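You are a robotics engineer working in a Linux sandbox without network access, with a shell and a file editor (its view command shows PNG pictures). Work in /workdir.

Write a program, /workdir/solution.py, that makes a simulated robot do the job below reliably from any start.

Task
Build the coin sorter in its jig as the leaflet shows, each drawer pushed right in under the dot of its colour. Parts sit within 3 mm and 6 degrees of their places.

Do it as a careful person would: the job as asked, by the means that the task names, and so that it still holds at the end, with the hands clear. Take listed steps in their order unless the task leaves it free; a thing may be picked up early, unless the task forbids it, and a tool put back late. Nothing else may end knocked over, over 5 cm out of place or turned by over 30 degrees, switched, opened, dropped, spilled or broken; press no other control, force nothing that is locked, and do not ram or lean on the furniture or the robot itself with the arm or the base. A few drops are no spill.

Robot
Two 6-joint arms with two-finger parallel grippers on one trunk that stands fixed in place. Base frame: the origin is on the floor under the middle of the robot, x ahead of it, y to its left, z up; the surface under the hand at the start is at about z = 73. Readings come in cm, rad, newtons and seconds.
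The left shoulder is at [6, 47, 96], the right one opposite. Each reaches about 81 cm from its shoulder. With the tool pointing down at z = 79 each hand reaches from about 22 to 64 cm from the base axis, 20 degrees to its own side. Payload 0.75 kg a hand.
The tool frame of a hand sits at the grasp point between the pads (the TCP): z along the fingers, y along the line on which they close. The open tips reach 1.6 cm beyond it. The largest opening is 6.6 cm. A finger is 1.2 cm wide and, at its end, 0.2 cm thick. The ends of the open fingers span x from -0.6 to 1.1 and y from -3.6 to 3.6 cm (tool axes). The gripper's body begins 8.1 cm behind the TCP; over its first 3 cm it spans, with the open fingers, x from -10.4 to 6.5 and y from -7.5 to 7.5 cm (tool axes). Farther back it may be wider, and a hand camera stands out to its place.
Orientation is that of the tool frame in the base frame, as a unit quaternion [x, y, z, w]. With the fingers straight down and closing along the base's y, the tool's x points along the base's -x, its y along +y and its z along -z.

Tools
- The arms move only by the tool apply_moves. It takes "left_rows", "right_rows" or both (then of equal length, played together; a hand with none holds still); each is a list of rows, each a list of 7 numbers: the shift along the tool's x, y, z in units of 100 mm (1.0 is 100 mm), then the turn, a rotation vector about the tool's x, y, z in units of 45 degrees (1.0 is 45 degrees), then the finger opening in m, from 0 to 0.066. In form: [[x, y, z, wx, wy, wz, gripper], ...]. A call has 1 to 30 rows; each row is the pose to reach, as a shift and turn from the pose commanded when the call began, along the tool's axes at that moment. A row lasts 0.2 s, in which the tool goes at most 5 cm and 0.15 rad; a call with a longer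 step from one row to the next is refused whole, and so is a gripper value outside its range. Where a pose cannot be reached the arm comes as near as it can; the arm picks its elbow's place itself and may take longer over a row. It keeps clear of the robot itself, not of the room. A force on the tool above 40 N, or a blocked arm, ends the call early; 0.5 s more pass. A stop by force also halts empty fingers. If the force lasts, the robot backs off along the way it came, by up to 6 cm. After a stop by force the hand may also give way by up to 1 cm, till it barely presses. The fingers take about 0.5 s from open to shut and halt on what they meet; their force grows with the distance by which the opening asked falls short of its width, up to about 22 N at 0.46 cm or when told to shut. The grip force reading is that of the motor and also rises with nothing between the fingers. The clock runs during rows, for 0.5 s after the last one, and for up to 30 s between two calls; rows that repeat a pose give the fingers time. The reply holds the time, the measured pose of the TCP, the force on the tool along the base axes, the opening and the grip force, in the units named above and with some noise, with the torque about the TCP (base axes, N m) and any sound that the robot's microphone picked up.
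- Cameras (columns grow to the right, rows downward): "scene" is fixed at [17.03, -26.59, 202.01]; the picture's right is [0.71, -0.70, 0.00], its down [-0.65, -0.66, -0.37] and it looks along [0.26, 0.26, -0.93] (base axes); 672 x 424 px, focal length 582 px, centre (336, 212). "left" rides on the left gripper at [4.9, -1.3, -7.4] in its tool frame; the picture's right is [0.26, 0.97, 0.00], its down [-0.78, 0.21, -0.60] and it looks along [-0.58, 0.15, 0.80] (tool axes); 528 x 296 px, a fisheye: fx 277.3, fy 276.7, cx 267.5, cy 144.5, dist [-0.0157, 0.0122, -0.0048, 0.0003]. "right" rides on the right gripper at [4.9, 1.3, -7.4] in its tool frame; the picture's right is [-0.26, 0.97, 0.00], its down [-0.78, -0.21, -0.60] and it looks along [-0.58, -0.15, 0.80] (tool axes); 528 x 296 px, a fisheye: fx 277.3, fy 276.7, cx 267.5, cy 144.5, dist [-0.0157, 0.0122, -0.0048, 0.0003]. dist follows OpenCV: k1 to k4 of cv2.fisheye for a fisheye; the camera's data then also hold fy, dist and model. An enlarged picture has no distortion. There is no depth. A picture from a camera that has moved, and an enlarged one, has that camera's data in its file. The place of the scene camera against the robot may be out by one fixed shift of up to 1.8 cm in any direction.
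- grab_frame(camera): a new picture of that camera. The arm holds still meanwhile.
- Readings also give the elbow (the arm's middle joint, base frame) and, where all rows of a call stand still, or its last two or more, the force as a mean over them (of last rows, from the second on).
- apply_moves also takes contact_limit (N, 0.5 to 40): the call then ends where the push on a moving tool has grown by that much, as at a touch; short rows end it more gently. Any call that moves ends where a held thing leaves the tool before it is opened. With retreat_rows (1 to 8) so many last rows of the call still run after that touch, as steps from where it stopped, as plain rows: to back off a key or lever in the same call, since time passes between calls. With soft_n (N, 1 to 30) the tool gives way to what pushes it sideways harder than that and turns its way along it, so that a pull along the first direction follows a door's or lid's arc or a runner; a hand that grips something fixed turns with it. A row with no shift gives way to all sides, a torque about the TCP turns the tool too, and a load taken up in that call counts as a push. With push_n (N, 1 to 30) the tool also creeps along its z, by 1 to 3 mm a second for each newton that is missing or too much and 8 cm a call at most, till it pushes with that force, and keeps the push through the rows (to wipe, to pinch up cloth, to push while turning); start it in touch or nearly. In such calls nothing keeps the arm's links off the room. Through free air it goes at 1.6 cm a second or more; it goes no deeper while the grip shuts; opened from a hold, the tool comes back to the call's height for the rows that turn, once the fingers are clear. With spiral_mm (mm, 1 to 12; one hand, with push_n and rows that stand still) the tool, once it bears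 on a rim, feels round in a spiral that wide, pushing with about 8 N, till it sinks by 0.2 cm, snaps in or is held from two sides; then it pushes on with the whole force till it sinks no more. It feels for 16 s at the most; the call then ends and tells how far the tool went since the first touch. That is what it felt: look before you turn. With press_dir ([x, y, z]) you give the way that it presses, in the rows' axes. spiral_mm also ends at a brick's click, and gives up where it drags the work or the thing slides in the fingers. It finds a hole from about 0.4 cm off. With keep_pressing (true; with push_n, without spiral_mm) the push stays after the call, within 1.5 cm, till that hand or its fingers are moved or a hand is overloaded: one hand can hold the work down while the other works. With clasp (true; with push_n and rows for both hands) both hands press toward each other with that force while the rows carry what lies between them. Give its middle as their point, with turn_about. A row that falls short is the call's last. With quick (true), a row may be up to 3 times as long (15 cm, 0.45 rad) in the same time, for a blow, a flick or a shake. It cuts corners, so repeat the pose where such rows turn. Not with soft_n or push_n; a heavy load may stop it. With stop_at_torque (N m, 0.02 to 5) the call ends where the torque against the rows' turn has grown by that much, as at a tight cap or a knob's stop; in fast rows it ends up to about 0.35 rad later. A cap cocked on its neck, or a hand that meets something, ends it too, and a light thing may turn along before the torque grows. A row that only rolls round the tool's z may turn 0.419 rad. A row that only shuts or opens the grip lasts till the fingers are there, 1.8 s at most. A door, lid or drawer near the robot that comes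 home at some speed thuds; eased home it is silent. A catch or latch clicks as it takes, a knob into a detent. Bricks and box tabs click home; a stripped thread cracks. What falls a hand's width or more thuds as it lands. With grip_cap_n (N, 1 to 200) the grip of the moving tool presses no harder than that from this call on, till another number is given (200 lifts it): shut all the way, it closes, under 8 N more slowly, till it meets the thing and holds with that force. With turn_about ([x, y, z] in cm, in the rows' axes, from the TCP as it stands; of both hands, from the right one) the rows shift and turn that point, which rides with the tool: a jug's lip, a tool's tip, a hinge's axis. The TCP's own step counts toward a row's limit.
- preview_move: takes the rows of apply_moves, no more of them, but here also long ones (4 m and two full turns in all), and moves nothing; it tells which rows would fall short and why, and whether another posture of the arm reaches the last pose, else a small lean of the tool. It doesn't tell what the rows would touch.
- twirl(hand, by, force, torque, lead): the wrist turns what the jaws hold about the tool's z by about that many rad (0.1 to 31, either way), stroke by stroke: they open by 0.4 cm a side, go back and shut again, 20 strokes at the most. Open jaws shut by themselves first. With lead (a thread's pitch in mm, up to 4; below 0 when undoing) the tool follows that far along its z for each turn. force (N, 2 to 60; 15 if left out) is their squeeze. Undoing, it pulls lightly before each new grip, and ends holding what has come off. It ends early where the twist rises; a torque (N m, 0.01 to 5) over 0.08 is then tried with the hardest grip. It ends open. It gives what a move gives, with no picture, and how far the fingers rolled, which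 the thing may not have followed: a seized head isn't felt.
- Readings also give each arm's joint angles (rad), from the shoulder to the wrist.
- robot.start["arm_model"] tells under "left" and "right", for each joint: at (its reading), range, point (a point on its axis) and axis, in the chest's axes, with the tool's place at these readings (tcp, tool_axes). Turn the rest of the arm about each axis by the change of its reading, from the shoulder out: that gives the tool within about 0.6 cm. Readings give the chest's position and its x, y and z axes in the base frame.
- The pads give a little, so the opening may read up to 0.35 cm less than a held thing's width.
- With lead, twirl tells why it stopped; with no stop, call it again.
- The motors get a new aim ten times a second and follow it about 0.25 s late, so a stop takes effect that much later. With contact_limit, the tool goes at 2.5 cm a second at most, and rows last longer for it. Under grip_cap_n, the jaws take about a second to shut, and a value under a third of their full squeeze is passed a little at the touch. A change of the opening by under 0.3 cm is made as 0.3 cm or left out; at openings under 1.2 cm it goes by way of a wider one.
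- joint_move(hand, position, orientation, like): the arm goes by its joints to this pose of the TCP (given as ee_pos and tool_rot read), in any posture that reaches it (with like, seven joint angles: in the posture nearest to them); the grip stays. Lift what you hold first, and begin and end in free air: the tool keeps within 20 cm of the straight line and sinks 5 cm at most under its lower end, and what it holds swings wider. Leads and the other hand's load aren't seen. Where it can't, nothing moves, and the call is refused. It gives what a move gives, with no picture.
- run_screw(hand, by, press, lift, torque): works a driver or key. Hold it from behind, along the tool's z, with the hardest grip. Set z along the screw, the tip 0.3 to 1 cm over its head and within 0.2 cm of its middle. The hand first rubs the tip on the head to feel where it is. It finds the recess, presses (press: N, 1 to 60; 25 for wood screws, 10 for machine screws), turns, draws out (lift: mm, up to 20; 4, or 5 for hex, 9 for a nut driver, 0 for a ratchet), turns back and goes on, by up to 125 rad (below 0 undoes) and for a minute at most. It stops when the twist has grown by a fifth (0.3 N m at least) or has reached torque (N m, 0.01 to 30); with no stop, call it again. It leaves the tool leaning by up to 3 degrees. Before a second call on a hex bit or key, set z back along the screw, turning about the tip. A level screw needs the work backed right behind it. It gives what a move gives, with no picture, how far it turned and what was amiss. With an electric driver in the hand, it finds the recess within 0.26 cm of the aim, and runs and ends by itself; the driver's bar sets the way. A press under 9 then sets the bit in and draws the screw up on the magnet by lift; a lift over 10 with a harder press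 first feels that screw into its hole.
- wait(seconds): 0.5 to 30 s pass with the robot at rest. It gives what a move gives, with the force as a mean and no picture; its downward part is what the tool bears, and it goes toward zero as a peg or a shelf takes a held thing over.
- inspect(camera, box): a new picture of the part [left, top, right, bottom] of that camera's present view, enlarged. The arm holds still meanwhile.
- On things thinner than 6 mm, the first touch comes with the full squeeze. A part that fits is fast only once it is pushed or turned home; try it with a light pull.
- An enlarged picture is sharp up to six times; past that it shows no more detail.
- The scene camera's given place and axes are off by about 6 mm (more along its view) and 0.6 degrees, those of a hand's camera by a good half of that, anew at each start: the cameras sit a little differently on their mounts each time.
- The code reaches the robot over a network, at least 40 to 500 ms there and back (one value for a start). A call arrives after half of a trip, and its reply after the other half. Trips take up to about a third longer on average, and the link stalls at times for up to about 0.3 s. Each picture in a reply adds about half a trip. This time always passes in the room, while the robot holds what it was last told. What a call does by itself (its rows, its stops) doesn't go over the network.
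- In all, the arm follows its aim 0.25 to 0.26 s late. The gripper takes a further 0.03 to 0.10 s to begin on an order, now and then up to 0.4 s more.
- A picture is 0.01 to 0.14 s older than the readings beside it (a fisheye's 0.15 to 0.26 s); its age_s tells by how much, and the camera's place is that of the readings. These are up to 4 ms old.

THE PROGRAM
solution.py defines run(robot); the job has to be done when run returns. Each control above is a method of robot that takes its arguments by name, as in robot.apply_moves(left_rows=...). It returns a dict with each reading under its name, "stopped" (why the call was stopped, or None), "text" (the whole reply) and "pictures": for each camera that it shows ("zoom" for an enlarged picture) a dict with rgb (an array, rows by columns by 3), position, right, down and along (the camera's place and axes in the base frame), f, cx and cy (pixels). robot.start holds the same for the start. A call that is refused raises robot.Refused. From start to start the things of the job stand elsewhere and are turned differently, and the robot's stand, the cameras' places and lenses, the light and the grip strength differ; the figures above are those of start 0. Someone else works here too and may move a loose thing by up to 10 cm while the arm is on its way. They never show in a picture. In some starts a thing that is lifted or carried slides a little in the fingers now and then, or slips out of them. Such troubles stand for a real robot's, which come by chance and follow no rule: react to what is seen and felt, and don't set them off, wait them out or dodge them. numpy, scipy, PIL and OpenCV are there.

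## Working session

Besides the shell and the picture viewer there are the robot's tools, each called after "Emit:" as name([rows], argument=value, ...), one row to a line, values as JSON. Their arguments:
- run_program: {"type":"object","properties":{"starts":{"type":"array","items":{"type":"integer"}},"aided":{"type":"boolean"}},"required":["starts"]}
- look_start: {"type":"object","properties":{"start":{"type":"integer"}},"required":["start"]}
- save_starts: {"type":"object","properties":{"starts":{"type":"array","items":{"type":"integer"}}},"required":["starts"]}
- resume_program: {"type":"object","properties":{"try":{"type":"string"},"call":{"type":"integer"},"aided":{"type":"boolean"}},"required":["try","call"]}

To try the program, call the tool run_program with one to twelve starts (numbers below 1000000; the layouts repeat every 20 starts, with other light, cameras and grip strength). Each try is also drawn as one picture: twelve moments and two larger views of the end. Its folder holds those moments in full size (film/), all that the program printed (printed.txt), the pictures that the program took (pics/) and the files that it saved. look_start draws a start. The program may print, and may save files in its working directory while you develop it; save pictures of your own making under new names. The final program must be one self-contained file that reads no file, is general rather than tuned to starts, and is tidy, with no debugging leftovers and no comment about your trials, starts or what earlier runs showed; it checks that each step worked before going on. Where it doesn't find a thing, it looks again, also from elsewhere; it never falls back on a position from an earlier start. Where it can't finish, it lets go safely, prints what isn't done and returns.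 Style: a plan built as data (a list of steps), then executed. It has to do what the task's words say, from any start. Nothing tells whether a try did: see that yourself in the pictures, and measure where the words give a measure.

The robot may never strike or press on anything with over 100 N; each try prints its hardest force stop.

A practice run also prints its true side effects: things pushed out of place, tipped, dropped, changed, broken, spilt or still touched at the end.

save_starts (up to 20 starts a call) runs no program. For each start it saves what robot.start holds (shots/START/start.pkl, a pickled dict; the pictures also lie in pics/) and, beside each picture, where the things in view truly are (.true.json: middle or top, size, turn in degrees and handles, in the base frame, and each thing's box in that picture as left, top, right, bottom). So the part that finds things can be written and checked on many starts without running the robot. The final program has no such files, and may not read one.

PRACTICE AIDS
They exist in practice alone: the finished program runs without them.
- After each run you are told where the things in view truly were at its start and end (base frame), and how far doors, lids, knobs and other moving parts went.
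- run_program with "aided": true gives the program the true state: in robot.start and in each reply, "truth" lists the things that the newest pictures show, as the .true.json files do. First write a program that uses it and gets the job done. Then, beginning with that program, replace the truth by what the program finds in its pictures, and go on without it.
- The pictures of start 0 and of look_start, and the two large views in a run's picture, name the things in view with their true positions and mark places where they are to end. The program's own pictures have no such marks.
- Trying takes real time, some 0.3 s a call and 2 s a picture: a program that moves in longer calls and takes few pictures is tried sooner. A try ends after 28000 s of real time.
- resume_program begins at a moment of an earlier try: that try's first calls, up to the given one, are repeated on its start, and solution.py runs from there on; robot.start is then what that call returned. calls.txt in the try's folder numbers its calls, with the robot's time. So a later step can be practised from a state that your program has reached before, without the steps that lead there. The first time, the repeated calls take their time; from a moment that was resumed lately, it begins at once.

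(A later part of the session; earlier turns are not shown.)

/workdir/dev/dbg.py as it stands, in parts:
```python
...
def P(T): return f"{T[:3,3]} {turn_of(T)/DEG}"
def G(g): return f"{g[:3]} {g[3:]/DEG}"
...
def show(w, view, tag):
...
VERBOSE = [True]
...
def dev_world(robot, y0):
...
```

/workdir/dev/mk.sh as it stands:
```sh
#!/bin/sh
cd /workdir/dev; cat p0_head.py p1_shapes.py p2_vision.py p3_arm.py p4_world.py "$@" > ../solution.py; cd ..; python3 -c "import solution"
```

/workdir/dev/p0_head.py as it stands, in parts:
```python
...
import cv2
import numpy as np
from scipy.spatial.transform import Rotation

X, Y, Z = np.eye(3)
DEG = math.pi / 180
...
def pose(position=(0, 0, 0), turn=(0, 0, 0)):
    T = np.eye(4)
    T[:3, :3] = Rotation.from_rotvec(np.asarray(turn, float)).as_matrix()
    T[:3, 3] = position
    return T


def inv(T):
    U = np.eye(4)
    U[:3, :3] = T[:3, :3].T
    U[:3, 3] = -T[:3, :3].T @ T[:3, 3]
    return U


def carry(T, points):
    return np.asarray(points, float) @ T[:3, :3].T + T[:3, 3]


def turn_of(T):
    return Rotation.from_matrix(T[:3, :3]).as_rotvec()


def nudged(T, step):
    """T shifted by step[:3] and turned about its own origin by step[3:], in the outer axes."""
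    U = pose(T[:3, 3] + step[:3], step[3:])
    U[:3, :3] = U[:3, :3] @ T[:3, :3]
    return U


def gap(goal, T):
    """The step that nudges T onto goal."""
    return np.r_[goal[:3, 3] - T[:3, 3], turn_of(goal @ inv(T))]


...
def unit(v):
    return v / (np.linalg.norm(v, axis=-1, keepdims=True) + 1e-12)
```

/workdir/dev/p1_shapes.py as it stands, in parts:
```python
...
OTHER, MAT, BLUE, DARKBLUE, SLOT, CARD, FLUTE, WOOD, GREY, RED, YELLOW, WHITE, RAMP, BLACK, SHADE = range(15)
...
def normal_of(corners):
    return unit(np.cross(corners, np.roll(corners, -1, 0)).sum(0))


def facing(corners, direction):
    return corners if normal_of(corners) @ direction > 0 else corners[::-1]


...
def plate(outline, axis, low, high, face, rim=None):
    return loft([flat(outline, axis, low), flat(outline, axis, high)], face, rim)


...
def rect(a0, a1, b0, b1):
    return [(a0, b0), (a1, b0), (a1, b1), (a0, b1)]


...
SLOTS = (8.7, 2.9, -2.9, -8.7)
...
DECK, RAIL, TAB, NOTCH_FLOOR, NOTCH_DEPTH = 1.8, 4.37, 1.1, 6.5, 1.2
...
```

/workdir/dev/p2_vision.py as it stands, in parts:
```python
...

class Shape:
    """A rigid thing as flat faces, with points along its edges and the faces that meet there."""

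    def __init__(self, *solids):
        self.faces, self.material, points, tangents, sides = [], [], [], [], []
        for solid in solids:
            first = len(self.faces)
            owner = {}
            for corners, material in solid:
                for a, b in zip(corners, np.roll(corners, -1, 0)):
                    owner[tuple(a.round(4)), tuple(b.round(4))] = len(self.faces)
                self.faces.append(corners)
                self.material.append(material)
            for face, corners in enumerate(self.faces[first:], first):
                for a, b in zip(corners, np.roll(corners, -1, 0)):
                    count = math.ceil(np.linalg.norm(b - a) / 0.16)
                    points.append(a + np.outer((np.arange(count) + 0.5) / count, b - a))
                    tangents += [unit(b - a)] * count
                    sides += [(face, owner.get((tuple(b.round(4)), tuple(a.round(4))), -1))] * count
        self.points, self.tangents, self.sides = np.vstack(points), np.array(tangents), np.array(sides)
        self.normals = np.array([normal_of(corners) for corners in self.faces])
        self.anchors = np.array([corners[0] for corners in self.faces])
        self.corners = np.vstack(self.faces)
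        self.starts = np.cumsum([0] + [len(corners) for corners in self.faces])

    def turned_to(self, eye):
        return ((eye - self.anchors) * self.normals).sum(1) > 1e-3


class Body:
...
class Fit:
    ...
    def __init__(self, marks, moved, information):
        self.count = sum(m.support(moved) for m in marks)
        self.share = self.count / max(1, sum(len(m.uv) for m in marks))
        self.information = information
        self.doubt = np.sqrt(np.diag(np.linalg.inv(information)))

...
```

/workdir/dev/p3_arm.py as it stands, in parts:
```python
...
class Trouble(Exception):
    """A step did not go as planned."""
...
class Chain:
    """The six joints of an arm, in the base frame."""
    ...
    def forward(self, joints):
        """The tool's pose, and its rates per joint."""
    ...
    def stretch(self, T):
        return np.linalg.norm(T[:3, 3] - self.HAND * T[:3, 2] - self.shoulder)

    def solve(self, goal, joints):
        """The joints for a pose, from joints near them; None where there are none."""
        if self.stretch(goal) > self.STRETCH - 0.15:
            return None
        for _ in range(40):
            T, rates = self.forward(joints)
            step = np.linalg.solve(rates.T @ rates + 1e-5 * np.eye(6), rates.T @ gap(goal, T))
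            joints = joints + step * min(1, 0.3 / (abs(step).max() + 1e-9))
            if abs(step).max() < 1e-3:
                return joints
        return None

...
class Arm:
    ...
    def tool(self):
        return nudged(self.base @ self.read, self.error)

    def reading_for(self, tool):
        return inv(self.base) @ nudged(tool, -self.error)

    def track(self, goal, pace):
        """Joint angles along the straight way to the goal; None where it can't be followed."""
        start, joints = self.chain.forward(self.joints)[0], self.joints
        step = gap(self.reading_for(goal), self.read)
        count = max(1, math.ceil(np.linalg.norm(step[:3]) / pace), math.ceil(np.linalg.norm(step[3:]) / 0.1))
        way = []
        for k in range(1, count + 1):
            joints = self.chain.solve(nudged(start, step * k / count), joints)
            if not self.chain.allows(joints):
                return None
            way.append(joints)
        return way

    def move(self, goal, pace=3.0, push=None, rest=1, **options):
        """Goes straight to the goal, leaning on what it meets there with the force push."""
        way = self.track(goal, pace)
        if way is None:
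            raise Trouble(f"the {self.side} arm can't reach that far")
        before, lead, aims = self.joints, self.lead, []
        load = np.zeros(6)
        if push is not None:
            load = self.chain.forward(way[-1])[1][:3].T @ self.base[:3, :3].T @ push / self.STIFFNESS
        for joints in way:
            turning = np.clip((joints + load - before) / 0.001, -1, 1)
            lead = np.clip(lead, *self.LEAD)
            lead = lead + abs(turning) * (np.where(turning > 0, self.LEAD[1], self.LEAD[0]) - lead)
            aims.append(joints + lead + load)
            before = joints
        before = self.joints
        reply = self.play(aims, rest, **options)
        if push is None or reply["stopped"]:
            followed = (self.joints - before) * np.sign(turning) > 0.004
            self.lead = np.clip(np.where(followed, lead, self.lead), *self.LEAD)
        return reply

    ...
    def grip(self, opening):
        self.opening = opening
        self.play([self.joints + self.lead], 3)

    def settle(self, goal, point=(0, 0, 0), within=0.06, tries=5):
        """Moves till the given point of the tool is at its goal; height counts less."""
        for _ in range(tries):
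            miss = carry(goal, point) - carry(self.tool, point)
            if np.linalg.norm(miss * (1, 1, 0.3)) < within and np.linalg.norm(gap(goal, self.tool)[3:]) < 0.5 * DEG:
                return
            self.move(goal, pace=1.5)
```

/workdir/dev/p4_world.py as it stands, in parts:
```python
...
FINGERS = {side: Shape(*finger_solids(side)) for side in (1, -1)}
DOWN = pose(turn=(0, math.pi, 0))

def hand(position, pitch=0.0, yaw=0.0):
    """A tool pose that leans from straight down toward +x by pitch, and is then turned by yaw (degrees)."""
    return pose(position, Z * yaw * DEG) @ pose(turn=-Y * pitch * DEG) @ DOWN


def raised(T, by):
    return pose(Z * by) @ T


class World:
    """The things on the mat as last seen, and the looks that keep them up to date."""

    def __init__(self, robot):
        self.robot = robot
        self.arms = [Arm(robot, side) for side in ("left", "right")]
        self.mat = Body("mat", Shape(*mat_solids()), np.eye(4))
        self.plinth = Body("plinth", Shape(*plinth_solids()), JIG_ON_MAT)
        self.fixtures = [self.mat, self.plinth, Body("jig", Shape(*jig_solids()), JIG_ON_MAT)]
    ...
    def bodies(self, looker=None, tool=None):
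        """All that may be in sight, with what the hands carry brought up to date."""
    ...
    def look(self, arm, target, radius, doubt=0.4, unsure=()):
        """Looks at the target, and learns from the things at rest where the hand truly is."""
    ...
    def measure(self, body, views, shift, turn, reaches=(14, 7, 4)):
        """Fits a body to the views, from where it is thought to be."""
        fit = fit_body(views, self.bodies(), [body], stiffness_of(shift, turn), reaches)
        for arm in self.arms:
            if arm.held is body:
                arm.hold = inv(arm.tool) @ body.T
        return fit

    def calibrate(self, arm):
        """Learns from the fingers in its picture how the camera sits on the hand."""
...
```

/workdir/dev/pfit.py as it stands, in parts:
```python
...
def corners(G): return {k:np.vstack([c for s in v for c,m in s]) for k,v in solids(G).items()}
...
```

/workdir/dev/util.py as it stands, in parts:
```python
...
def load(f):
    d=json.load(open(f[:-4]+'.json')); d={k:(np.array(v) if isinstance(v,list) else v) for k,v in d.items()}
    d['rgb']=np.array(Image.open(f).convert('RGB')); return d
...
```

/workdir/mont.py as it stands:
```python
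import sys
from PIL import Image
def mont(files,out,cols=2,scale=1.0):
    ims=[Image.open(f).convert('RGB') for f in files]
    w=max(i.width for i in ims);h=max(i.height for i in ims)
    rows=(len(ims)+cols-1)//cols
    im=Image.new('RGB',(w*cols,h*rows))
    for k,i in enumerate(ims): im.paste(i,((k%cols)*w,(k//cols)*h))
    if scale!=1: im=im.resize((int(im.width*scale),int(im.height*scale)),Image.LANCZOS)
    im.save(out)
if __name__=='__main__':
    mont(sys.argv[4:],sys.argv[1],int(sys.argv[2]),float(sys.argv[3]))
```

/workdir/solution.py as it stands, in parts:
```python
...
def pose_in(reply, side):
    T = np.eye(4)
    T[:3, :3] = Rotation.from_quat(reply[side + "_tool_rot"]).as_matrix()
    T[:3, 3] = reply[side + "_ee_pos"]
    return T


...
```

Emit:
run_program(starts=[0])

```text
start 0: the program ran to its end; ended at 124 s after 90 calls; force stops 0; side effects: sorter wall is still touched; picture: runs/007_start0/film.png
truly, at the start (base frame, cm): sorter wall middle [52.0, 16.0, 78.9], turned -90.0 degrees; sorter wall middle [52.0, 20.2, 78.9], turned -90.0 degrees; sorter wall middle [52.0, 24.4, 78.9], turned -90.0 degrees; sorter wall middle [52.0, 28.6, 78.9], turned -90.0 degrees; coin chute middle [65.0, 18.5, 79.8], turned -90.0 degrees; white coin drawer middle [45.9, -26.5, 76.8], turned -90.0 degrees; yellow coin drawer middle [58.9, -22.0, 76.8], turned -90.0 degrees; red coin drawer middle [45.9, -17.5, 76.8], turned -90.0 degrees; sorter plinth middle [53.0, 0.0, 76.5], turned -90.0 degrees; sorter board middle [54.0, 0.0, 74.7], turned -90.0 degrees
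truly, at the end (base frame, cm): sorter wall middle [54.0, 9.5, 81.5], turned -88.0 degrees; sorter wall middle [52.0, 20.2, 78.9], turned -90.0 degrees; sorter wall middle [52.0, 24.4, 78.9], turned -90.0 degrees; sorter wall middle [52.0, 28.6, 78.9], turned -90.0 degrees; coin chute middle [65.0, 18.5, 79.8], turned -90.0 degrees; white coin drawer middle [45.9, -26.5, 76.8], turned -90.0 degrees; yellow coin drawer middle [58.9, -22.0, 76.8], turned -90.0 degrees; red coin drawer middle [45.9, -17.5, 76.8], turned -90.0 degrees; sorter plinth middle [53.0, 0.1, 76.5], turned -90.0 degrees; sorter board middle [54.0, 0.0, 74.7], turned -90.0 degrees; sorter leaflet middle [81.4, 11.8, 86.3], turned -89.0 degrees
0.05] [-0.15  0.15  0.18] [ 4.2 -8.5 23.2] 0.41
434 points, 83% [-0.14 -0.22 -0.4 ] [-1.83  0.09  0.58] 46 points, 61% hold [-0.43  0.04  0.16] [-0.57  6.    0.04] REL [ 0.04  0.07 -0.11] [ 0.63 -0.5  -0.27]
  [v12] home
      ease wall [ 0.09 -0.01  0.01] [0.4  0.17 0.11] [-2.7  1.1 -3.2] 0.41
      pull wall [0.07 0.05 1.45] [-0.23 -0.08  0.28] [ 5.5 -7.1 -5.6] 0.41
      pull wall [0.09 0.04 2.63] [ 0.1  -0.08 -0.06] [ 4.6 -6.7 -5.4] 0.41
559 points, 83% [-0.18 -0.2  -0.4 ] [-1.81 -0.08  0.41] 15 points, 32% hold [-0.42  0.03  0.16] [ 0.42  6.67 -2.41] REL [0.06 0.04 2.63] [ 1.25  0.42 -2.61]
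  [v13] out
      hover wall [1.06 0.44 9.9 ] [ 0.64  0.14 -0.44] [-2.6  2.2  2.2] 0.41
left_joint angles: [0.904, 0.819, 0.0, 1.466, -1.532, 0.798, 2.065]
left_elbow: [22.09, 26.59, 112.09]
right_ee_pos: [33.72, -30.37, 100.58]
right_tool_rot: [0.001, 0.984, 0.006, 0.18]
right_wrist_force: [0.4, 0.0, -0.1]
right_mean force: [0.29, 0.16, -0.08]
right_moment: [0.0, 0.0, 0.02]
right_width: 6.6
right_gripper_force: 0.1
right_joint angles: [0.672, -0.284, 0.0, 2.098, -0.246, 1.049, 0.764]
right_elbow: [3.91, -48.7, 126.52]
left joints allow a turn about the tool's z of: [5.061, -0.873]
chest position: [0.01, -0.0, 96.03]
chest axes: [[1.0, 0.0, 0.0], [0.0, 1.0, 0.0], [0.0, 0.0, 1.0]]
      spiral wall [1.05 0.77 1.72] [ 0.89  0.14 -0.42] [-2.5  1.1  1.4] 0.41
Traceback (most recent call last):
  File "solution.py", line 805, in run
    try: experiment(spy)
         ~~~~~~~~~~^^^^^
  File "solution.py", line 852, in experiment
    L.note(o); tell('spiral'); see('spiral')
                               ~~~^^^^^^^^^^
  File "solution.py", line 829, in see
    f = w.measure(wall, [v], .2, 2); print(v.fit, G(L.error), f, 'hold', P(grasp@L.hold), 'REL', P(inv(seat)@wall.T)); show(w, v, tag)
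                                                                                                 ~^^^^^^^^^^^^^^^^^^
  File "solution.py", line 755, in P
    def P(T): return f"{T[:3,3]} {turn_of(T)/DEG}"
                                  ~~~~~~~^^^
  File "solution.py", line 33, in turn_of
    return Rotation.from_matrix(T[:3, :3]).as_rotvec()
           ~~~~~~~~~~~~~~~~~~~~^^^^^^^^^^^
  File "scipy/spatial/transform/_rotation.pyx", line 1143, in scipy.spatial.transform._rotation.Rotation.from_matrix
ValueError: Non-positive determinant (left-handed or null coordinate frame) in rotation matrix 0: [[2.39e+09 8.26e+08 3.69e+10]
 [2.15e+08 7.42e+07 3.32e+09]
 [3.52e+10 1.21e+10 5.43e+11]].
```

```bash
cd /workdir; cat runs/007_start0/printed.txt; python3 mont.py pics/a.png 5 0.7 runs/007_start0/v0*.jpg
```

```text
  #1 r at [-20.27 -30.15  25.2 ] miss [-0.27 -0.15  0.2 ] [0.34 0.08 0.06] F [5.4 4.8 1.9] w 6.6 str 35.3
  #2 l at [-8.5  15.99 17.2 ] miss [ 0.   -0.01 -0.1 ] [0.3  0.38 0.16] F [ 1.2 -0.5  2.9] w 2.04 str 39.6
1124 points, 88% 136 points, 92% [-0.21 -0.35 -0.18] [-1.93 -0.21  0.48]
  [v1] first
122 points, 81% [-0.11 -0.09 -0.05] [ 0.01  0.   -0.01]
  #5 l at [-6.96 16.05  9.18] miss [ 0.04  0.05 -0.12] [0.45 0.02 0.16] F [-4.7  4.2  2.9] w 2.04 str 39.8
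772 points, 85% 143 points, 100% [-0.21 -0.16 -0.35] [-1.79 -0.09  0.55]
  [v2] pre
  #7 l at [-6.58 16.04  8.26] miss [0.02 0.04 0.06] [-0.14  0.13 -0.14] F [-4.4  4.1  2.9] w 2.04 str 40.0
  #8 l at [-2.54 15.99  5.15] miss [-0.04 -0.01 -0.15] [ 0.22 -0.27 -0.08] F [-4.   3.2  3. ] w 2.04 str 42.9
  #9 l at [-2.54 15.98  5.06] miss [-0.04 -0.02 -0.24] [-0.19  0.14 -0.04] F [-0.7 -1.3 -4.1] w 2.04 str 42.9
  #10 l at [-2.36 15.99  5.63] miss [ 0.14 -0.01  0.33] [-0.4  -0.12  0.12] F [ 1.2 -1.9 -5. ] w 2.04 str 42.9
  #11 l at [-2.4  16.09  5.44] miss [0.1  0.09 0.14] [-0.04 -0.01  0.17] F [0.3 0.7 1.7] w 2.04 str 42.9
  #12 l at [-2.57 16.04  5.1 ] miss [-0.07  0.04 -0.2 ] [ 0.32  0.14 -0.03] F [-0.8  2.3  1.9] w 2.04 str 42.9
  #13 l at [-2.46 16.04  5.21] miss [ 0.04  0.04 -0.09] [-0.09 -0.12  0.02] F [ 4.4 -5.2 -4.7] w 2.04 str 42.9
width 0.41 22.2 [0.03 0.03 0.07] [ 0.08 -0.27 -0.24]
  #15 l at [-2.53 16.17  9.11] miss [-0.07  0.14 -0.13] [0.15 0.   0.21] F [ 3.7 -4.5 -4.1] w 0.41 str 42.6
  #16 l at [-1.5   8.57 10.11] miss [-0.04 -0.16  0.17] [ 0.    0.25 -0.26] F [-5.   7.6  2.4] w 0.41 str 48.9
669 points, 90% [-0.17 -0.22 -0.34] [-1.88 -0.15  0.37] 45 points, 83% hold [-0.06  0.08  0.1 ] [-0.5   1.49  0.15] REL [-0.01 -0.14  4.22] [-0.83  1.41 -0.22]
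  [v3] high
      hover wall [-0.06 -0.22  1.31] [-9.66  0.27 -0.02] [-1.8  1.3 -3.3] 0.41
514 points, 91% [-0.19 -0.21 -0.35] [-1.81 -0.    0.5 ] 54 points, 73% hold [-0.06  0.09  0.1 ] [-0.13  1.56  0.28] REL [-0.1 -0.2  1.3] [-9.21  0.48  0.24]
  [v4] hover
      hover wall [-0.02 -0.32  1.57] [-10.02   0.06  -0.19] [ 4.9 -5.8 -5.5] 0.41
      touch wall [-0.12 -0.17  1.11] [-10.03   0.17   0.07] [-0.1  0.8  6.8] 0.41
      sweep -0.20 wall [-0.12 -0.1   1.08] [-10.14   0.17   0.27] [0.4 1.3 8.3] 0.41
      sweep -0.05 wall [-0.12 -0.07  1.07] [-10.04   0.17   0.32] [ 0.  -0.4  8.1] 0.41
      sweep 0.10 wall [-0.11 -0.02  1.07] [-10.13   0.07   0.27] [ 2.  -4.5  7.2] 0.41
      sweep 0.25 wall [-0.11  0.13  0.94] [-10.02   0.07   0.07] [ 4.  -6.5  3.7] 0.41
      sweep 0.40 wall [-0.1   0.15  0.9 ] [-10.23  -0.09  -0.04] [ 7.2 -9.3  4.5] 0.41
499 points, 91% [-0.16 -0.24 -0.34] [-1.71  0.19  0.7 ] 58 points, 77% hold [-0.25 -0.09  0.13] [-1.82  3.32  0.28] REL [-0.26 -0.03  0.97] [-11.82   1.84   0.01]
  [v5] swept
      upright wall [-0.16 -0.07  0.5 ] [-3.2   0.19  0.08] [-1.3  4.1  4.1] 0.41
      down wall [-0.14 -0.09  0.15] [-0.21  0.3  -0.1 ] [-3.1  5.7  9.1] 0.41
      home wall [-0.   -0.06  0.03] [-0.31 -0.05 -0.15] [ 1.3 -2.6 13.9] 0.41
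      home wall [-0.01 -0.04  0.04] [-0.21 -0.05 -0.1 ] [ 4.8 -5.1 24.6] 0.41
411 points, 91% [-0.15 -0.21 -0.41] [-1.84  0.1   0.63] 52 points, 70% hold [-0.27 -0.02  0.2 ] [-0.91  4.06  0.58] REL [-0.03  0.04  0.03] [0.56 0.59 0.17]
  [v6] home
      ease wall [ 0.02 -0.02  0.04] [ 0.07 -0.34 -0.1 ] [ 6.  -7.8 -3.8] 0.41
      pull wall [-0.04 -0.04  0.8 ] [-0.09  0.33 -0.07] [ 4.1 -7.6 -5.2] 0.41
      pull wall [0.02 0.15 2.53] [0.15 0.07 0.21] [ 5.2 -5.8 -4.5] 0.41
572 points, 78% [-0.21 -0.28 -0.35] [-1.95 -0.    0.35] 45 points, 71% hold [-0.1   0.09  0.05] [-0.26  3.89  0.12] REL [0.15 0.18 2.47] [ 0.71 -0.19 -0.51]
  [v7] out
      hover wall [ 0.06 -0.49  1.36] [-10.04   0.19  -0.14] [-5.6  5.5  2.7] 0.41
      touch wall [ 0.17 -0.49  1.06] [-10.09  -0.38  -0.29] [0.6 0.2 8.3] 0.41
      sweep -0.35 wall [ 0.18 -0.43  1.03] [-9.93 -0.38 -0.33] [ 0.1 -3.1  8.5] 0.41
      sweep -0.20 wall [ 0.18 -0.4   1.  ] [-9.87 -0.33 -0.43] [ 0.6 -4.5  8.7] 0.41
      sweep -0.05 wall [ 0.22 -0.3   0.97] [-9.7  -0.49 -0.73] [ 4.7 -6.9  8. ] 0.41
      sweep 0.10 wall [ 0.2  -0.23  0.97] [-9.7  -0.49 -0.73] [ 3.9 -7.   7.6] 0.41
      sweep 0.25 wall [ 0.21 -0.16  0.98] [-9.8  -0.49 -0.78] [ 3.5 -7.3  8.9] 0.41
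      sweep 0.40 wall [0.04 0.07 0.8 ] [-10.33   0.03  -0.56] [ 6.9 -9.3 -0.9] 0.41
442 points, 88% [-0.15 -0.23 -0.35] [-1.65  0.24  0.73] 47 points, 76% hold [-0.14 -0.05  0.14] [-1.43  4.09  0.07] REL [0.05 0.03 0.89] [-11.2    0.43  -0.27]
  [v8] swept
      upright wall [0.12 0.   0.5 ] [-2.99 -0.02 -0.12] [1.6 2.9 5.1] 0.41
      down wall [0.13 0.03 0.06] [-0.21 -0.15 -0.13] [-0.9  2.9  5.7] 0.41
      home wall [0.15 0.02 0.04] [-0.05 -0.25 -0.43] [ 4.5 -4.1 13.6] 0.41
      home wall [0.18 0.04 0.02] [ 0.17 -0.31 -0.57] [ 3.8 -2.6 24.4] 0.41
462 points, 86% [-0.13 -0.21 -0.4 ] [-1.82  0.1   0.64] 49 points, 65% hold [-0.32 -0.06  0.23] [-0.98  4.53  0.75] REL [0.02 0.03 0.05] [ 0.42 -0.02  0.04]
  [v9] home
      ease wall [ 0.06 -0.09 -0.01] [-0.03 -0.28 -0.09] [ 3.1 -7.2 -2.9] 0.41
      pull wall [-0.05 -0.01  0.52] [ 0.12  0.13 -0.14] [ 4.7 -7.4 -5. ] 0.41
      pull wall [0.09 0.1  2.7 ] [ 0.28  0.13 -0.18] [ 4.9 -7.6 -4.8] 0.41
587 points, 79% [-0.18 -0.21 -0.32] [-1.87 -0.1   0.44] 44 points, 72% hold [-0.34  0.03  0.2 ] [-0.43  4.97  0.33] REL [0.04 0.18 2.75] [ 0.8   0.37 -0.76]
  [v10] out
      hover wall [-0.21 -0.11  1.34] [-9.96 -0.01 -0.23] [ 5.1 -5.6 -4.8] 0.41
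      touch wall [-0.24 -0.02  1.23] [-9.68 -0.    0.2 ] [-5.4  4.8  8.4] 0.41
      sweep -0.05 wall [-0.21 -0.01  1.13] [-10.16  -0.06   0.32] [ 2.8 -2.1  4.6] 0.41
      sweep 0.10 wall [-0.2   0.02  1.11] [-10.09  -0.     0.23] [ 1.4 -4.6  3.2] 0.41
      sweep 0.25 wall [-0.2   0.04  1.09] [-10.04  -0.06   0.13] [ 4.5 -6.   4.8] 0.41
      sweep 0.40 wall [-0.2   0.04  1.05] [-10.08  -0.06  -0.03] [ 4.9 -7.   4.6] 0.41
438 points, 89% [-0.13 -0.21 -0.38] [-1.68  0.25  0.73] 50 points, 70% hold [-0.59 -0.08  0.32] [-1.5   6.48  0.39] REL [-0.43 -0.04  1.1 ] [-10.96   1.78   0.18]
  [v11] swept
      upright wall [-0.28 -0.08  0.39] [-3.18  0.8   0.12] [-2.4  4.4  3.4] 0.41
      down wall [-0.21 -0.1   0.18] [-0.09  0.5   0.08] [-4.1  5.9  6.7] 0.41
      home wall [-0.16 -0.05  0.06] [0.06 0.4  0.04] [-0.1 -2.  14.3] 0.41
      home wall [-0.13 -0.03  0.05] [-0.15  0.15  0.18] [ 4.2 -8.5 23.2] 0.41
434 points, 83% [-0.14 -0.22 -0.4 ] [-1.83  0.09  0.58] 46 points, 61% hold [-0.43  0.04  0.16] [-0.57  6.    0.04] REL [ 0.04  0.07 -0.11] [ 0.63 -0.5  -0.27]
  [v12] home
      ease wall [ 0.09 -0.01  0.01] [0.4  0.17 0.11] [-2.7  1.1 -3.2] 0.41
      pull wall [0.07 0.05 1.45] [-0.23 -0.08  0.28] [ 5.5 -7.1 -5.6] 0.41
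      pull wall [0.09 0.04 2.63] [ 0.1  -0.08 -0.06] [ 4.6 -6.7 -5.4] 0.41
559 points, 83% [-0.18 -0.2  -0.4 ] [-1.81 -0.08  0.41] 15 points, 32% hold [-0.42  0.03  0.16] [ 0.42  6.67 -2.41] REL [0.06 0.04 2.63] [ 1.25  0.42 -2.61]
  [v13] out
      hover wall [1.06 0.44 9.9 ] [ 0.64  0.14 -0.44] [-2.6  2.2  2.2] 0.41
left_joint angles: [0.904, 0.819, 0.0, 1.466, -1.532, 0.798, 2.065]
left_elbow: [22.09, 26.59, 112.09]
right_ee_pos: [33.72, -30.37, 100.58]
right_tool_rot: [0.001, 0.984, 0.006, 0.18]
right_wrist_force: [0.4, 0.0, -0.1]
right_mean force: [0.29, 0.16, -0.08]
right_moment: [0.0, 0.0, 0.02]
right_width: 6.6
right_gripper_force: 0.1
right_joint angles: [0.672, -0.284, 0.0, 2.098, -0.246, 1.049, 0.764]
right_elbow: [3.91, -48.7, 126.52]
left joints allow a turn about the tool's z of: [5.061, -0.873]
chest position: [0.01, -0.0, 96.03]
chest axes: [[1.0, 0.0, 0.0], [0.0, 1.0, 0.0], [0.0, 0.0, 1.0]]
      spiral wall [1.05 0.77 1.72] [ 0.89  0.14 -0.42] [-2.5  1.1  1.4] 0.41
Traceback (most recent call last):
  File "solution.py", line 805, in run
    try: experiment(spy)
         ~~~~~~~~~~^^^^^
  File "solution.py", line 852, in experiment
    L.note(o); tell('spiral'); see('spiral')
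                               ~~~^^^^^^^^^^
  File "solution.py", line 829, in see
    f = w.measure(wall, [v], .2, 2); print(v.fit, G(L.error), f, 'hold', P(grasp@L.hold), 'REL', P(inv(seat)@wall.T)); show(w, v, tag)
                                                                                                 ~^^^^^^^^^^^^^^^^^^
  File "solution.py", line 755, in P
    def P(T): return f"{T[:3,3]} {turn_of(T)/DEG}"
                                  ~~~~~~~^^^
  File "solution.py", line 33, in turn_of
    return Rotation.from_matrix(T[:3, :3]).as_rotvec()
           ~~~~~~~~~~~~~~~~~~~~^^^^^^^^^^^
  File "scipy/spatial/transform/_rotation.pyx", line 1143, in scipy.spatial.transform._rotation.Rotation.from_matrix
ValueError: Non-positive determinant (left-handed or null coordinate frame) in rotation matrix 0: [[2.39e+09 8.26e+08 3.69e+10]
 [2.15e+08 7.42e+07 3.32e+09]
 [3.52e+10 1.21e+10 5.43e+11]].
```

```bash
cd /workdir/dev; python3 - <<'E'
s=open('p0_head.py').read()
a=s.index("def inv(T)"); b=s.index("def carry")
s=s[:a]+s[b:]
s=s.replace("import numpy as np\n","import numpy as np\nfrom numpy.linalg import inv, norm\nfrom scipy.spatial import cKDTree\n")
open('p0_head.py','w').write(s)
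s=open('p2_vision.py').read()
s=s.replace("""        self.starts = np.cumsum([0] + [len(corners) for corners in self.faces])
""","""        self.starts = np.cumsum([0] + [len(corners) for corners in self.faces])
        spots = [spots_on(corners, 0.45) for corners in self.faces]
        self.spots, self.spot_face = np.vstack(spots), np.repeat(range(len(spots)), [len(s) for s in spots])
        cloud = np.vstack([self.points, self.spots])
        self.cloud = cloud[np.unique((cloud / 0.3).round(), axis=0, return_index=True)[1]]
""")
s=s.replace("""class Shape:
""",'''def spots_on(corners, step):
    """Evenly spread points inside a flat face."""
    along = unit(corners[1] - corners[0])
    axes = np.array([along, np.cross(normal_of(corners), along)])
    outline = np.float32((corners - corners[0]) @ axes.T)
    low, size = outline.min(0), np.ptp(outline, axis=0)
    counts = np.maximum(1, (size / step).round().astype(int))
    lattice = low + (np.indices(counts).reshape(2, -1).T + 0.5) / counts * size
    inside = [cv2.pointPolygonTest(outline, tuple(map(float, point)), False) > 0 for point in lattice]
    return corners[0] + lattice[inside] @ axes


class Shape:
''',1)
open('p2_vision.py','w').write(s)
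for f in ('p0_head.py','p2_vision.py','p3_arm.py','p4_world.py'):
    s=open(f).read().replace('np.linalg.norm','norm').replace('np.linalg.inv','inv'); open(f,'w').write(s)
s=open('p4_world.py').read()
s=s.replace('''DOWN = pose(''','''PALM = Shape(plate(rect(-10.4, 6.5, -7.5, 7.5), 2, -11.1, -8.1, BLACK), plate(rect(-4, 4, -4, 4), 2, -24, -11.1, BLACK))
DOWN = pose(''')
s=s.replace('''class World:''','''def backed(tool, by):
    return tool @ pose(-Z * by)


class World:''')
s+='''
    def room(self, arm, tools, width=None, ignore=()):
        """The least distance from the hand and its load to other things, over these tool poses."""
        half = (arm.width if width is None else width) / 2
        own = [PALM.cloud[::4]] + [shape.cloud[::2] + Y * side * half for side, shape in FINGERS.items()]
        if arm.held:
            own.append(carry(arm.hold, arm.held.shape.cloud[::2]))
        points = np.vstack([carry(tool, np.vstack(own)) for tool in tools])
        things = [carry(body.T, body.shape.cloud) for body in self.fixtures[1:] + self.parts
                  if body is not arm.held and body not in ignore]
        apart = cKDTree(np.vstack(things)).query(points, distance_upper_bound=4)[0].min()
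        behind = (17 + 0.25 * points[:, 2] - points[:, 0]).min()  # the leaflet leans back from the board's far edge
        return min(apart, points[:, 2].min(), behind, 4)
'''
open('p4_world.py','w').write(s)
s=open('p3_arm.py').read()
s=s.replace('''    def track(self, goal, pace):
        """Joint angles along the straight way to the goal; None where it can't be followed."""
        start, joints = self.chain.forward(self.joints)[0], self.joints
        step = gap(self.reading_for(goal), self.read)
''','''    def track(self, goal, pace, joints=None):
        """Joint angles along the straight way to the goal; None where it can't be followed."""
        joints = self.joints if joints is None else joints
        start = self.chain.forward(joints)[0]
        step = gap(self.reading_for(goal), start)
''')
s=s.replace('''    def move(self''','''    def spare(self, goal):
        """How much reach is left at the goal (cm); below 0 where the arm can't take that pose."""
        T = self.reading_for(goal)
        spare = Chain.STRETCH - self.chain.stretch(T)
        joints = self.chain.solve(T, self.chain.facing(T)) if spare > 0 else None
        if joints is None:
            return min(spare, -0.1)
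        return min(spare, 40 * np.minimum(joints - self.chain.limits[:, 0], self.chain.limits[:, 1] - joints).min())

    def move(self''')
s=s.replace('''    def solve(self''','''    def facing(self, T):
        """Joints of the usual posture, elbow up, turned toward the pose."""
        wrist = T[:3, 3] - self.HAND * T[:3, 2] - self.shoulder
        ahead = np.cross(self.axes[1], Z)
        waist = self.zero[0] + self.axes[0, 2] * math.atan2(np.cross(ahead, wrist)[2], ahead @ wrist)
        joints = np.array([waist, 0.5, 1.3, 0, 1.2, 0])
        joints[5] = turn_of(T @ inv(self.forward(joints)[0])) @ self.forward(joints)[1][3:, 5]
        return joints

    def solve(self''')
open('p3_arm.py','w').write(s)
E
cat > p5_steps.py <<'E'


# ---------------------------------------------------------------- handling

HALF_TURN = pose(turn=Z * math.pi)
WALL_GRASP = hand((-2.4, 0, 5.6), 57)


def between(start, goal):
    step = gap(goal, start)
    count = math.ceil(max(norm(step[:3]) / 2, norm(step[3:]) / 0.15, 1))
    return [nudged(start, step * k / count) for k in range(count + 1)]


class Builder:
    def __init__(self, world):
        self.world = world

    def travel(self, arm, goal):
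        """Goes to the goal by the lowest way that keeps clear of things."""
        ways = []
        for lift in (0, 3, 6, 10, 14, 18):
            level = max(arm.tool[2, 3], goal[2, 3]) + lift
            stops = [raised(T, level - T[2, 3]) for T in (arm.tool, goal)] + [goal]
            ways.append([T for T, last in zip(stops, [arm.tool] + stops) if norm(gap(T, last)) > 0.01])
        best, most = None, -math.inf
        enough = min(2.0, self.world.room(arm, [arm.tool]), self.world.room(arm, [goal])) - 0.2
        for stops in [[goal]] + ways:
            joints = arm.joints
            for stop in stops:
                joints = None if joints is None else (arm.track(stop, 4, joints) or [None])[-1]
            if joints is not None:
                room = self.world.room(arm, [T for leg in zip([arm.tool] + stops, stops) for T in between(*leg)])
                if room > most:
                    best, most = stops, room
                if room >= enough:
                    break
        if best is None or most < min(enough, 0.5):
            raise Trouble(f"no clear way for the {arm.side} arm")
        for stop in best:
            arm.move(stop)

    def park(self, arm):
        home = pose(arm.chain.shoulder + (26, 0, 4)) @ hand((0, 0, 0), 15)
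        self.travel(arm, nudged(arm.base @ home, arm.error))

    def take(self, arm, body, grasp, opening, size):
        world = self.world
        arm.opening = opening
        self.travel(arm, raised(backed(body.T @ grasp, 6), 1))
        view = world.look(arm, carry(body.T, (0, 0, 2)), 14, doubt=1.0, unsure=[body])
        fit = world.measure(body, [view], (0.3, 0.3, 0.03), (0.3, 0.3, 2))
        print("take", body.name, view.fit, view.fit.grid, G(arm.error), fit, P(body.T)); show(world, view, "take")
        self.close_on(arm, body, grasp, size)

    def close_on(self, arm, body, grasp, size):
        goal = body.T @ grasp
        arm.settle(backed(goal, 5), within=0.15)
        arm.move(goal, pace=1.2)
        arm.settle(goal, within=0.15)
        arm.grip(0)
        print("grip", arm.width, P(inv(goal) @ arm.tool))
        if abs(arm.width - size + 0.1) > 0.3:
            raise Trouble(f"the {body.name} is not in the fingers")
        arm.held, arm.hold = body, inv(arm.tool) @ body.T

    def see_held(self, arm, point, radius, shift=0.2, turn=2.0, doubt=0.4, tag="held"):
        world, body = self.world, arm.held
        world.bodies()
        view = world.look(arm, carry(body.T, point), radius, doubt)
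        before = arm.hold
        fit = world.measure(body, [view], shift, turn)
        print(tag, view.fit, view.fit.grid, G(arm.error), fit, "slid", P(inv(before) @ arm.hold), "at", P(body.T)); show(world, view, tag)
        return fit

    def let_go(self, arm, opening, back=5):
        self.world.bodies()
        arm.held = None
        arm.grip(opening)
        arm.move(backed(arm.tool, back), pace=1.5)

    def hand_over(self, giver, taker):
        world, wall = self.world, giver.held
        toward = inv(giver.base)[:3, :3].T @ (taker.chain.shoulder - giver.chain.shoulder)
        meet = pose((-11, -0.5 * carry(inv(giver.base), (0, 0, 0))[1], 7), Z * math.atan2(toward[1], toward[0]))
        self.travel(giver, meet @ inv(giver.hold))
        self.see_held(giver, (0, 0, 2), 14, doubt=1.0, tag="offered")
        grasp = HALF_TURN @ WALL_GRASP
        taker.opening = 3.5
        self.travel(taker, backed(wall.T @ grasp, 8))
        view = world.look(taker, carry(wall.T, (0, 0, -2)), 25, doubt=1.5)
        print("taker", view.fit, view.fit.grid, G(taker.error)); show(world, view, "taker")
        taker.settle(backed(wall.T @ grasp, 4), within=0.15)
        view = world.look(taker, carry(wall.T, (0, 0, 2)), 10)
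        before = wall.T
        fit = world.measure(wall, [view], 0.2, 1)
        print("taker", view.fit, view.fit.grid, G(taker.error), fit, P(inv(before) @ wall.T)); show(world, view, "taker")
        self.close_on(taker, wall, grasp, 0.5)
        self.let_go(giver, 3.5, 8)
        wall.T, taker.hold = wall.T @ HALF_TURN, taker.hold @ HALF_TURN
        self.see_held(taker, (-1, 0, 2), 8, tag="taken")

    def slot_in(self, arm, seat):
        """Leans the held wall, draws its low edge into the slot, and stands it up."""
        side = np.sign(carry(inv(seat) @ arm.base, arm.chain.shoulder)[1])

        def at(across, height, lean):
            return seat @ pose((0, side * across, height), -X * side * lean * DEG) @ inv(arm.hold)

        def tell(tag): print("     ", tag, P(inv(seat) @ arm.tool @ arm.hold), arm.force)
        self.travel(arm, at(-0.3, 3.5, 10))
        self.see_held(arm, (-1, 0, 1), 9, doubt=1.0)
        arm.move(at(-0.3, 1.7, 10), pace=1)
        arm.settle(at(-0.3, 1.5, 10), arm.hold[:3, 3], within=0.1); tell("hover")
        arm.move(at(-0.3, TAB, 10), push=-3 * Z); tell("touch")
        arm.move(at(0.35, TAB, 10), push=-3 * Z, pace=0.08); tell("swept")
        arm.move(at(0, 0.8, 3), push=-4 * Z, pace=0.2); tell("upright")
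        arm.move(at(0, 0, 0), push=-4 * Z, pace=0.2); tell("down")
        self.see_held(arm, (-1, 0, 2), 7, tag="in")
        arm.move(at(0, 0, 0), push=-6 * Z); tell("home")
        wall = arm.held
        self.let_go(arm, 2.2)
        wall.T = seat
        view = self.world.look(arm, carry(seat, (0, 0, 3)), 9, unsure=[wall])
        fit = self.world.measure(wall, [view], 0.2, 2)
        print("stands", view.fit, fit, P(inv(seat) @ wall.T)); show(self.world, view, "stands")
        wall.T = seat
E
cat > e1.py <<'E'
def experiment(robot):
    w = dev_world(robot, 0); b = Builder(w)
    L, R = w.arms
    VERBOSE[0] = False
    for a in (R, L):
        a.opening = 2.0
        a.move(raised(a.tool, 2))
        b.travel(a, hand((-8, 0, 17), 35))
        v = w.look(a, (-1, 0, 0), 25, doubt=1.5); print(v.fit, v.fit.grid, G(a.error))
        print(w.calibrate(a), P(a.mount)); show(w, v, 'first')
        if a is R: b.park(a)
    for wall, y in zip(w.walls, SLOTS[::-1]):
        seat = w.plinth.T@pose((0, y, DECK-TAB))
        b.take(L, wall, WALL_GRASP, 2.0, .5)
        L.move(raised(L.tool, 3), pace=1)
        print('spare', L.spare(seat@WALL_GRASP), R.spare(seat@WALL_GRASP))
        if y < 0:
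            b.hand_over(L, R); b.park(L)
            b.slot_in(R, seat); b.park(R)
        else: b.slot_in(L, seat)
    keep(w)
E
cat >> dbg.py <<'E'
def keep(w):
    print('KEEP at call', w.robot.n)
    pickle.dump(dict(arms=[(a.error, a.mount, a.gains, a.opening, a.lead, a.base, a.lens, w.parts.index(a.held) if a.held else None, a.hold) for a in w.arms], parts=[b.T for b in w.parts]), open(f'state{w.robot.n}.pkl', 'wb'))
E
./mk.sh p5_steps.py dbg.py e1.py
```

```text
(no output)
```

Emit:
run_program(starts=[0])

```text
start 0: the program ran to its end; ended at 35 s after 19 calls; force stops 0; side effects: sorter wall is still touched; picture: runs/008_start0/film.png
truly, at the start (base frame, cm): sorter wall middle [52.0, 16.0, 78.9], turned -90.0 degrees; sorter wall middle [52.0, 20.2, 78.9], turned -90.0 degrees; sorter wall middle [52.0, 24.4, 78.9], turned -90.0 degrees; sorter wall middle [52.0, 28.6, 78.9], turned -90.0 degrees; coin chute middle [65.0, 18.5, 79.8], turned -90.0 degrees; white coin drawer middle [45.9, -26.5, 76.8], turned -90.0 degrees; yellow coin drawer middle [58.9, -22.0, 76.8], turned -90.0 degrees; red coin drawer middle [45.9, -17.5, 76.8], turned -90.0 degrees; sorter plinth middle [53.0, 0.0, 76.5], turned -90.0 degrees; sorter board middle [54.0, 0.0, 74.7], turned -90.0 degrees
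truly, at the end (base frame, cm): sorter wall middle [48.2, 7.6, 96.3], turned -134.0 degrees; sorter wall middle [52.0, 20.2, 78.9], turned -90.0 degrees; sorter wall middle [52.0, 24.4, 78.9], turned -90.0 degrees; sorter wall middle [52.0, 28.6, 78.9], turned -90.0 degrees; coin chute middle [65.0, 18.5, 79.8], turned -90.0 degrees; white coin drawer middle [45.9, -26.5, 76.8], turned -90.0 degrees; yellow coin drawer middle [58.9, -22.0, 76.8], turned -90.0 degrees; red coin drawer middle [45.9, -17.5, 76.8], turned -90.0 degrees; sorter plinth middle [53.0, 0.0, 76.5], turned -90.0 degrees; sorter board middle [54.0, 0.0, 74.7], turned -90.0 degrees; sorter leaflet middle [81.4, 11.8, 86.3], turned -89.0 degrees
1130 points, 82% 291 points, 98% [-0.35  0.79  0.47] [-0.61 -1.69  2.62]
113 points, 74% [-0.11 -0.13 -0.12] [ 0.01  0.01 -0.  ]
  [v1] first
1153 points, 82% 317 points, 96% [-0.23 -0.39 -0.19] [-1.68 -0.66  0.85]
119 points, 79% [ 0.01 -0.07  0.03] [ 0.02  0.   -0.01]
  [v2] first
take wall 804 points, 88% 201 points, 93% [-0.23 -0.25 -0.19] [-1.88  0.03  0.62] 53 points, 85% [-1.85 16.01 -0.  ] [0.06 0.04 0.08]
  [v3] take
grip 0.41 [ 0.12 -0.13  0.06] [-0.31 -0.13  0.01]
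spare -2.308134761394008 12.437047937483591
  !! call 17 apply_moves None | left hand out of reach, approached as far as the arm can: row 9 (row 9: the arm can't take that pose from this posture; short by 1.0 cm and 0.122 rad) / left joints allow a turn about the tool's z of: [2.967, -3.491]
  !! call 18 apply_moves None | left hand out of reach, approached as far as the arm can: row 1 (row 1: the arm can't take that pose from this posture; short by 1.1 cm and 0.07 rad) / left joints allow a turn about the tool's z of: [2.793, -3.665]
offered 1070 points, 80% 175 points, 97% [ 0.03 -0.21  0.15] [-1.83 -0.06  0.89] 52 points, 68% slid [-0.02 -0.07  0.08] [-1.28 -0.28  0.71] at [-5.68  7.5  17.34] [ -0.73   0.06 -44.06]
  [v4] offered
Traceback (most recent call last):
  File "solution.py", line 980, in run
    try: experiment(spy)
         ~~~~~~~~~~^^^^^
  File "solution.py", line 1003, in experiment
    b.hand_over(L, R); b.park(L)
    ~~~~~~~~~~~^^^^^^
  File "solution.py", line 886, in hand_over
    self.travel(taker, backed(wall.T @ grasp, 8))
    ~~~~~~~~~~~^^^^^^^^^^^^^^^^^^^^^^^^^^^^^^^^^^
  File "solution.py", line 835, in travel
    raise Trouble(f"no clear way for the {arm.side} arm")
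<run_path>.Trouble: no clear way for the right arm
```

```bash
cd /workdir; cat runs/008_start0/printed.txt; python3 mont.py pics/a.png 6 0.6 runs/008_start0/v0*.jpg
```

```text
1130 points, 82% 291 points, 98% [-0.35  0.79  0.47] [-0.61 -1.69  2.62]
113 points, 74% [-0.11 -0.13 -0.12] [ 0.01  0.01 -0.  ]
  [v1] first
1153 points, 82% 317 points, 96% [-0.23 -0.39 -0.19] [-1.68 -0.66  0.85]
119 points, 79% [ 0.01 -0.07  0.03] [ 0.02  0.   -0.01]
  [v2] first
take wall 804 points, 88% 201 points, 93% [-0.23 -0.25 -0.19] [-1.88  0.03  0.62] 53 points, 85% [-1.85 16.01 -0.  ] [0.06 0.04 0.08]
  [v3] take
grip 0.41 [ 0.12 -0.13  0.06] [-0.31 -0.13  0.01]
spare -2.308134761394008 12.437047937483591
  !! call 17 apply_moves None | left hand out of reach, approached as far as the arm can: row 9 (row 9: the arm can't take that pose from this posture; short by 1.0 cm and 0.122 rad) / left joints allow a turn about the tool's z of: [2.967, -3.491]
  !! call 18 apply_moves None | left hand out of reach, approached as far as the arm can: row 1 (row 1: the arm can't take that pose from this posture; short by 1.1 cm and 0.07 rad) / left joints allow a turn about the tool's z of: [2.793, -3.665]
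offered 1070 points, 80% 175 points, 97% [ 0.03 -0.21  0.15] [-1.83 -0.06  0.89] 52 points, 68% slid [-0.02 -0.07  0.08] [-1.28 -0.28  0.71] at [-5.68  7.5  17.34] [ -0.73   0.06 -44.06]
  [v4] offered
Traceback (most recent call last):
  File "solution.py", line 980, in run
    try: experiment(spy)
         ~~~~~~~~~~^^^^^
  File "solution.py", line 1003, in experiment
    b.hand_over(L, R); b.park(L)
    ~~~~~~~~~~~^^^^^^
  File "solution.py", line 886, in hand_over
    self.travel(taker, backed(wall.T @ grasp, 8))
    ~~~~~~~~~~~^^^^^^^^^^^^^^^^^^^^^^^^^^^^^^^^^^
  File "solution.py", line 835, in travel
    raise Trouble(f"no clear way for the {arm.side} arm")
<run_path>.Trouble: no clear way for the right arm
```

```bash
cd /workdir/dev; cat > t13.py <<'E'
import sys,pickle
sys.path.insert(0,'/workdir')
from solution import *
np.set_printoptions(suppress=True,precision=2,linewidth=220)
st=pickle.load(open('../shots/%s/start.pkl'%sys.argv[1].split('start')[1],'rb'))
L=pickle.load(open(sys.argv[1]+'/log.pkl','rb'))
h=sys.argv[2]; ch=Chain(st,h)
for n in map(int,sys.argv[3:]):
    prev=[o for nm,kw,o in L[:n-1] if nm=='apply_moves'][-1]
    name,kw,o=L[n-1]; C=pose_in(prev,h); q=np.array(prev[h+'_joint angles'])[ch.USED]
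    print('call',n,q)
    for k,r in enumerate(kw[h+'_rows'],1):
        r=np.array(r); T=C@pose(r[:3]*10,r[3:6]*45*DEG); q=ch.solve(T,q); print(k,T[:3,3],q)
    print('end',o[h+'_ee_pos'],o[h+'_joint angles'],o['time']-prev['time'])
E
python3 t13.py ../runs/008_start0 left 17 18; python3 t13.py ../runs/006_start0 right 32
```

```text
call 17 [ 0.85  0.31  1.76 -1.25  0.74  1.67]
1 [49.41 15.72 97.17] [ 0.84  0.29  1.81 -1.28  0.64  1.64]
2 [48.98 14.87 97.17] [ 0.83  0.27  1.84 -1.3   0.55  1.61]
3 [48.55 14.01 97.18] [ 0.82  0.25  1.86 -1.32  0.46  1.56]
4 [48.12 13.16 97.18] [ 0.8   0.24  1.88 -1.32  0.36  1.5 ]
5 [47.68 12.31 97.17] [ 0.79  0.23  1.89 -1.29  0.27  1.42]
6 [47.26 11.45 97.19] [ 0.77  0.23  1.89 -1.19  0.17  1.26]
7 [47.06 10.4  95.87] [ 0.75  0.26  1.87 -0.79  0.09  0.8 ]
8 [46.67  9.58 95.88] [ 0.73  0.27  1.86  0.45  0.08 -0.5 ]
9 [46.19  8.71 95.84] [ 0.71  0.28  1.84  0.99  0.16 -1.11]
10 [45.77  7.86 95.84] [ 0.7   0.29  1.82  1.12  0.25 -1.3 ]
11 [45.35  7.01 95.84] [ 0.68  0.32  1.78  1.16  0.35 -1.39]
12 [44.92  6.15 95.85] [ 0.67  0.34  1.74  1.16  0.45 -1.45]
13 [44.5   5.33 95.81] [ 0.66  0.37  1.69  1.15  0.54 -1.49]
14 [44.07  4.48 95.8 ] [ 0.65  0.41  1.63  1.13  0.64 -1.52]
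15 [43.65  3.63 95.8 ] [ 0.64  0.45  1.57  1.11  0.74 -1.55]
16 [43.22  2.79 95.79] [ 0.64  0.49  1.49  1.08  0.84 -1.57]
17 [43.22  2.79 95.79] [ 0.64  0.49  1.49  1.08  0.84 -1.57]
end [46.57, 9.56, 97.58] [0.745, 0.234, 0.0, 1.859, 0.026, 0.082, -0.079] 3.0
call 18 [ 0.74  0.23  1.86  0.03  0.08 -0.08]
1 [46.17  8.77 96.49] [ 0.73  0.26  1.86  1.03  0.11 -1.14]
2 [45.79  7.99 95.4 ] [ 0.71  0.29  1.85  1.35  0.19 -1.52]
3 [45.41  7.23 94.3 ] [ 0.69  0.33  1.84  1.44  0.27 -1.67]
4 [45.02  6.46 93.2 ] [ 0.68  0.37  1.81  1.47  0.36 -1.75]
5 [44.62  5.72 92.07] [ 0.67  0.42  1.78  1.46  0.44 -1.8 ]
6 [44.24  4.96 90.96] [ 0.66  0.46  1.74  1.43  0.52 -1.84]
7 [43.85  4.2  89.85] [ 0.65  0.51  1.7   1.4   0.6  -1.87]
8 [43.46  3.44 88.74] [ 0.65  0.57  1.65  1.37  0.67 -1.89]
9 [43.07  2.68 87.63] [ 0.64  0.63  1.58  1.32  0.75 -1.9 ]
10 [43.07  2.68 87.63] [ 0.64  0.63  1.58  1.32  0.75 -1.9 ]
end [46.51, 9.32, 97.58] [0.74, 0.237, 0.0, 1.855, 0.298, 0.08, -0.36] 1.1000000000000014
call 32 [ 0.67 -0.28  2.1  -0.24  1.04  0.76]
1 [ 34.93 -28.14  97.83] [ 0.69 -0.2   2.11 -0.26  0.92  0.73]
2 [ 36.07 -26.13  96.44] [ 0.71 -0.14  2.12 -0.27  0.8   0.7 ]
3 [ 37.21 -24.13  95.04] [ 0.72 -0.09  2.13 -0.28  0.67  0.67]
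4 [ 38.79 -21.74  94.29] [ 0.73 -0.02  2.11 -0.29  0.55  0.63]
5 [ 39.94 -19.72  92.9 ] [ 0.73  0.05  2.1  -0.3   0.43  0.59]
6 [ 41.08 -17.7   91.51] [ 0.73  0.12  2.08 -0.3   0.31  0.53]
7 [ 42.41 -15.9   90.11] [ 0.73  0.2   2.06 -0.26  0.19  0.43]
8 [ 43.6  -13.92  88.72] [ 0.72  0.28  2.02 -0.08  0.09  0.19]
9 [ 44.8  -12.05  87.26] [ 0.72  0.36  1.97  1.45  0.04 -1.41]
10 [45.89 -9.94 85.9 ] [ 0.71  0.45  1.91  2.22  0.12 -2.25]
11 [47.06 -7.95 84.51] [ 0.71  0.54  1.84  2.3   0.2  -2.4 ]
12 [48.19 -5.96 83.1 ] [ 0.7   0.63  1.76  2.27  0.28 -2.45]
13 [48.19 -5.96 83.1 ] [ 0.7   0.63  1.76  2.27  0.28 -2.45]
end [44.36, -12.41, 87.97] [0.731, 0.333, 0.0, 1.983, 0.209, 0.037, -0.155] 3.799999999999997
```

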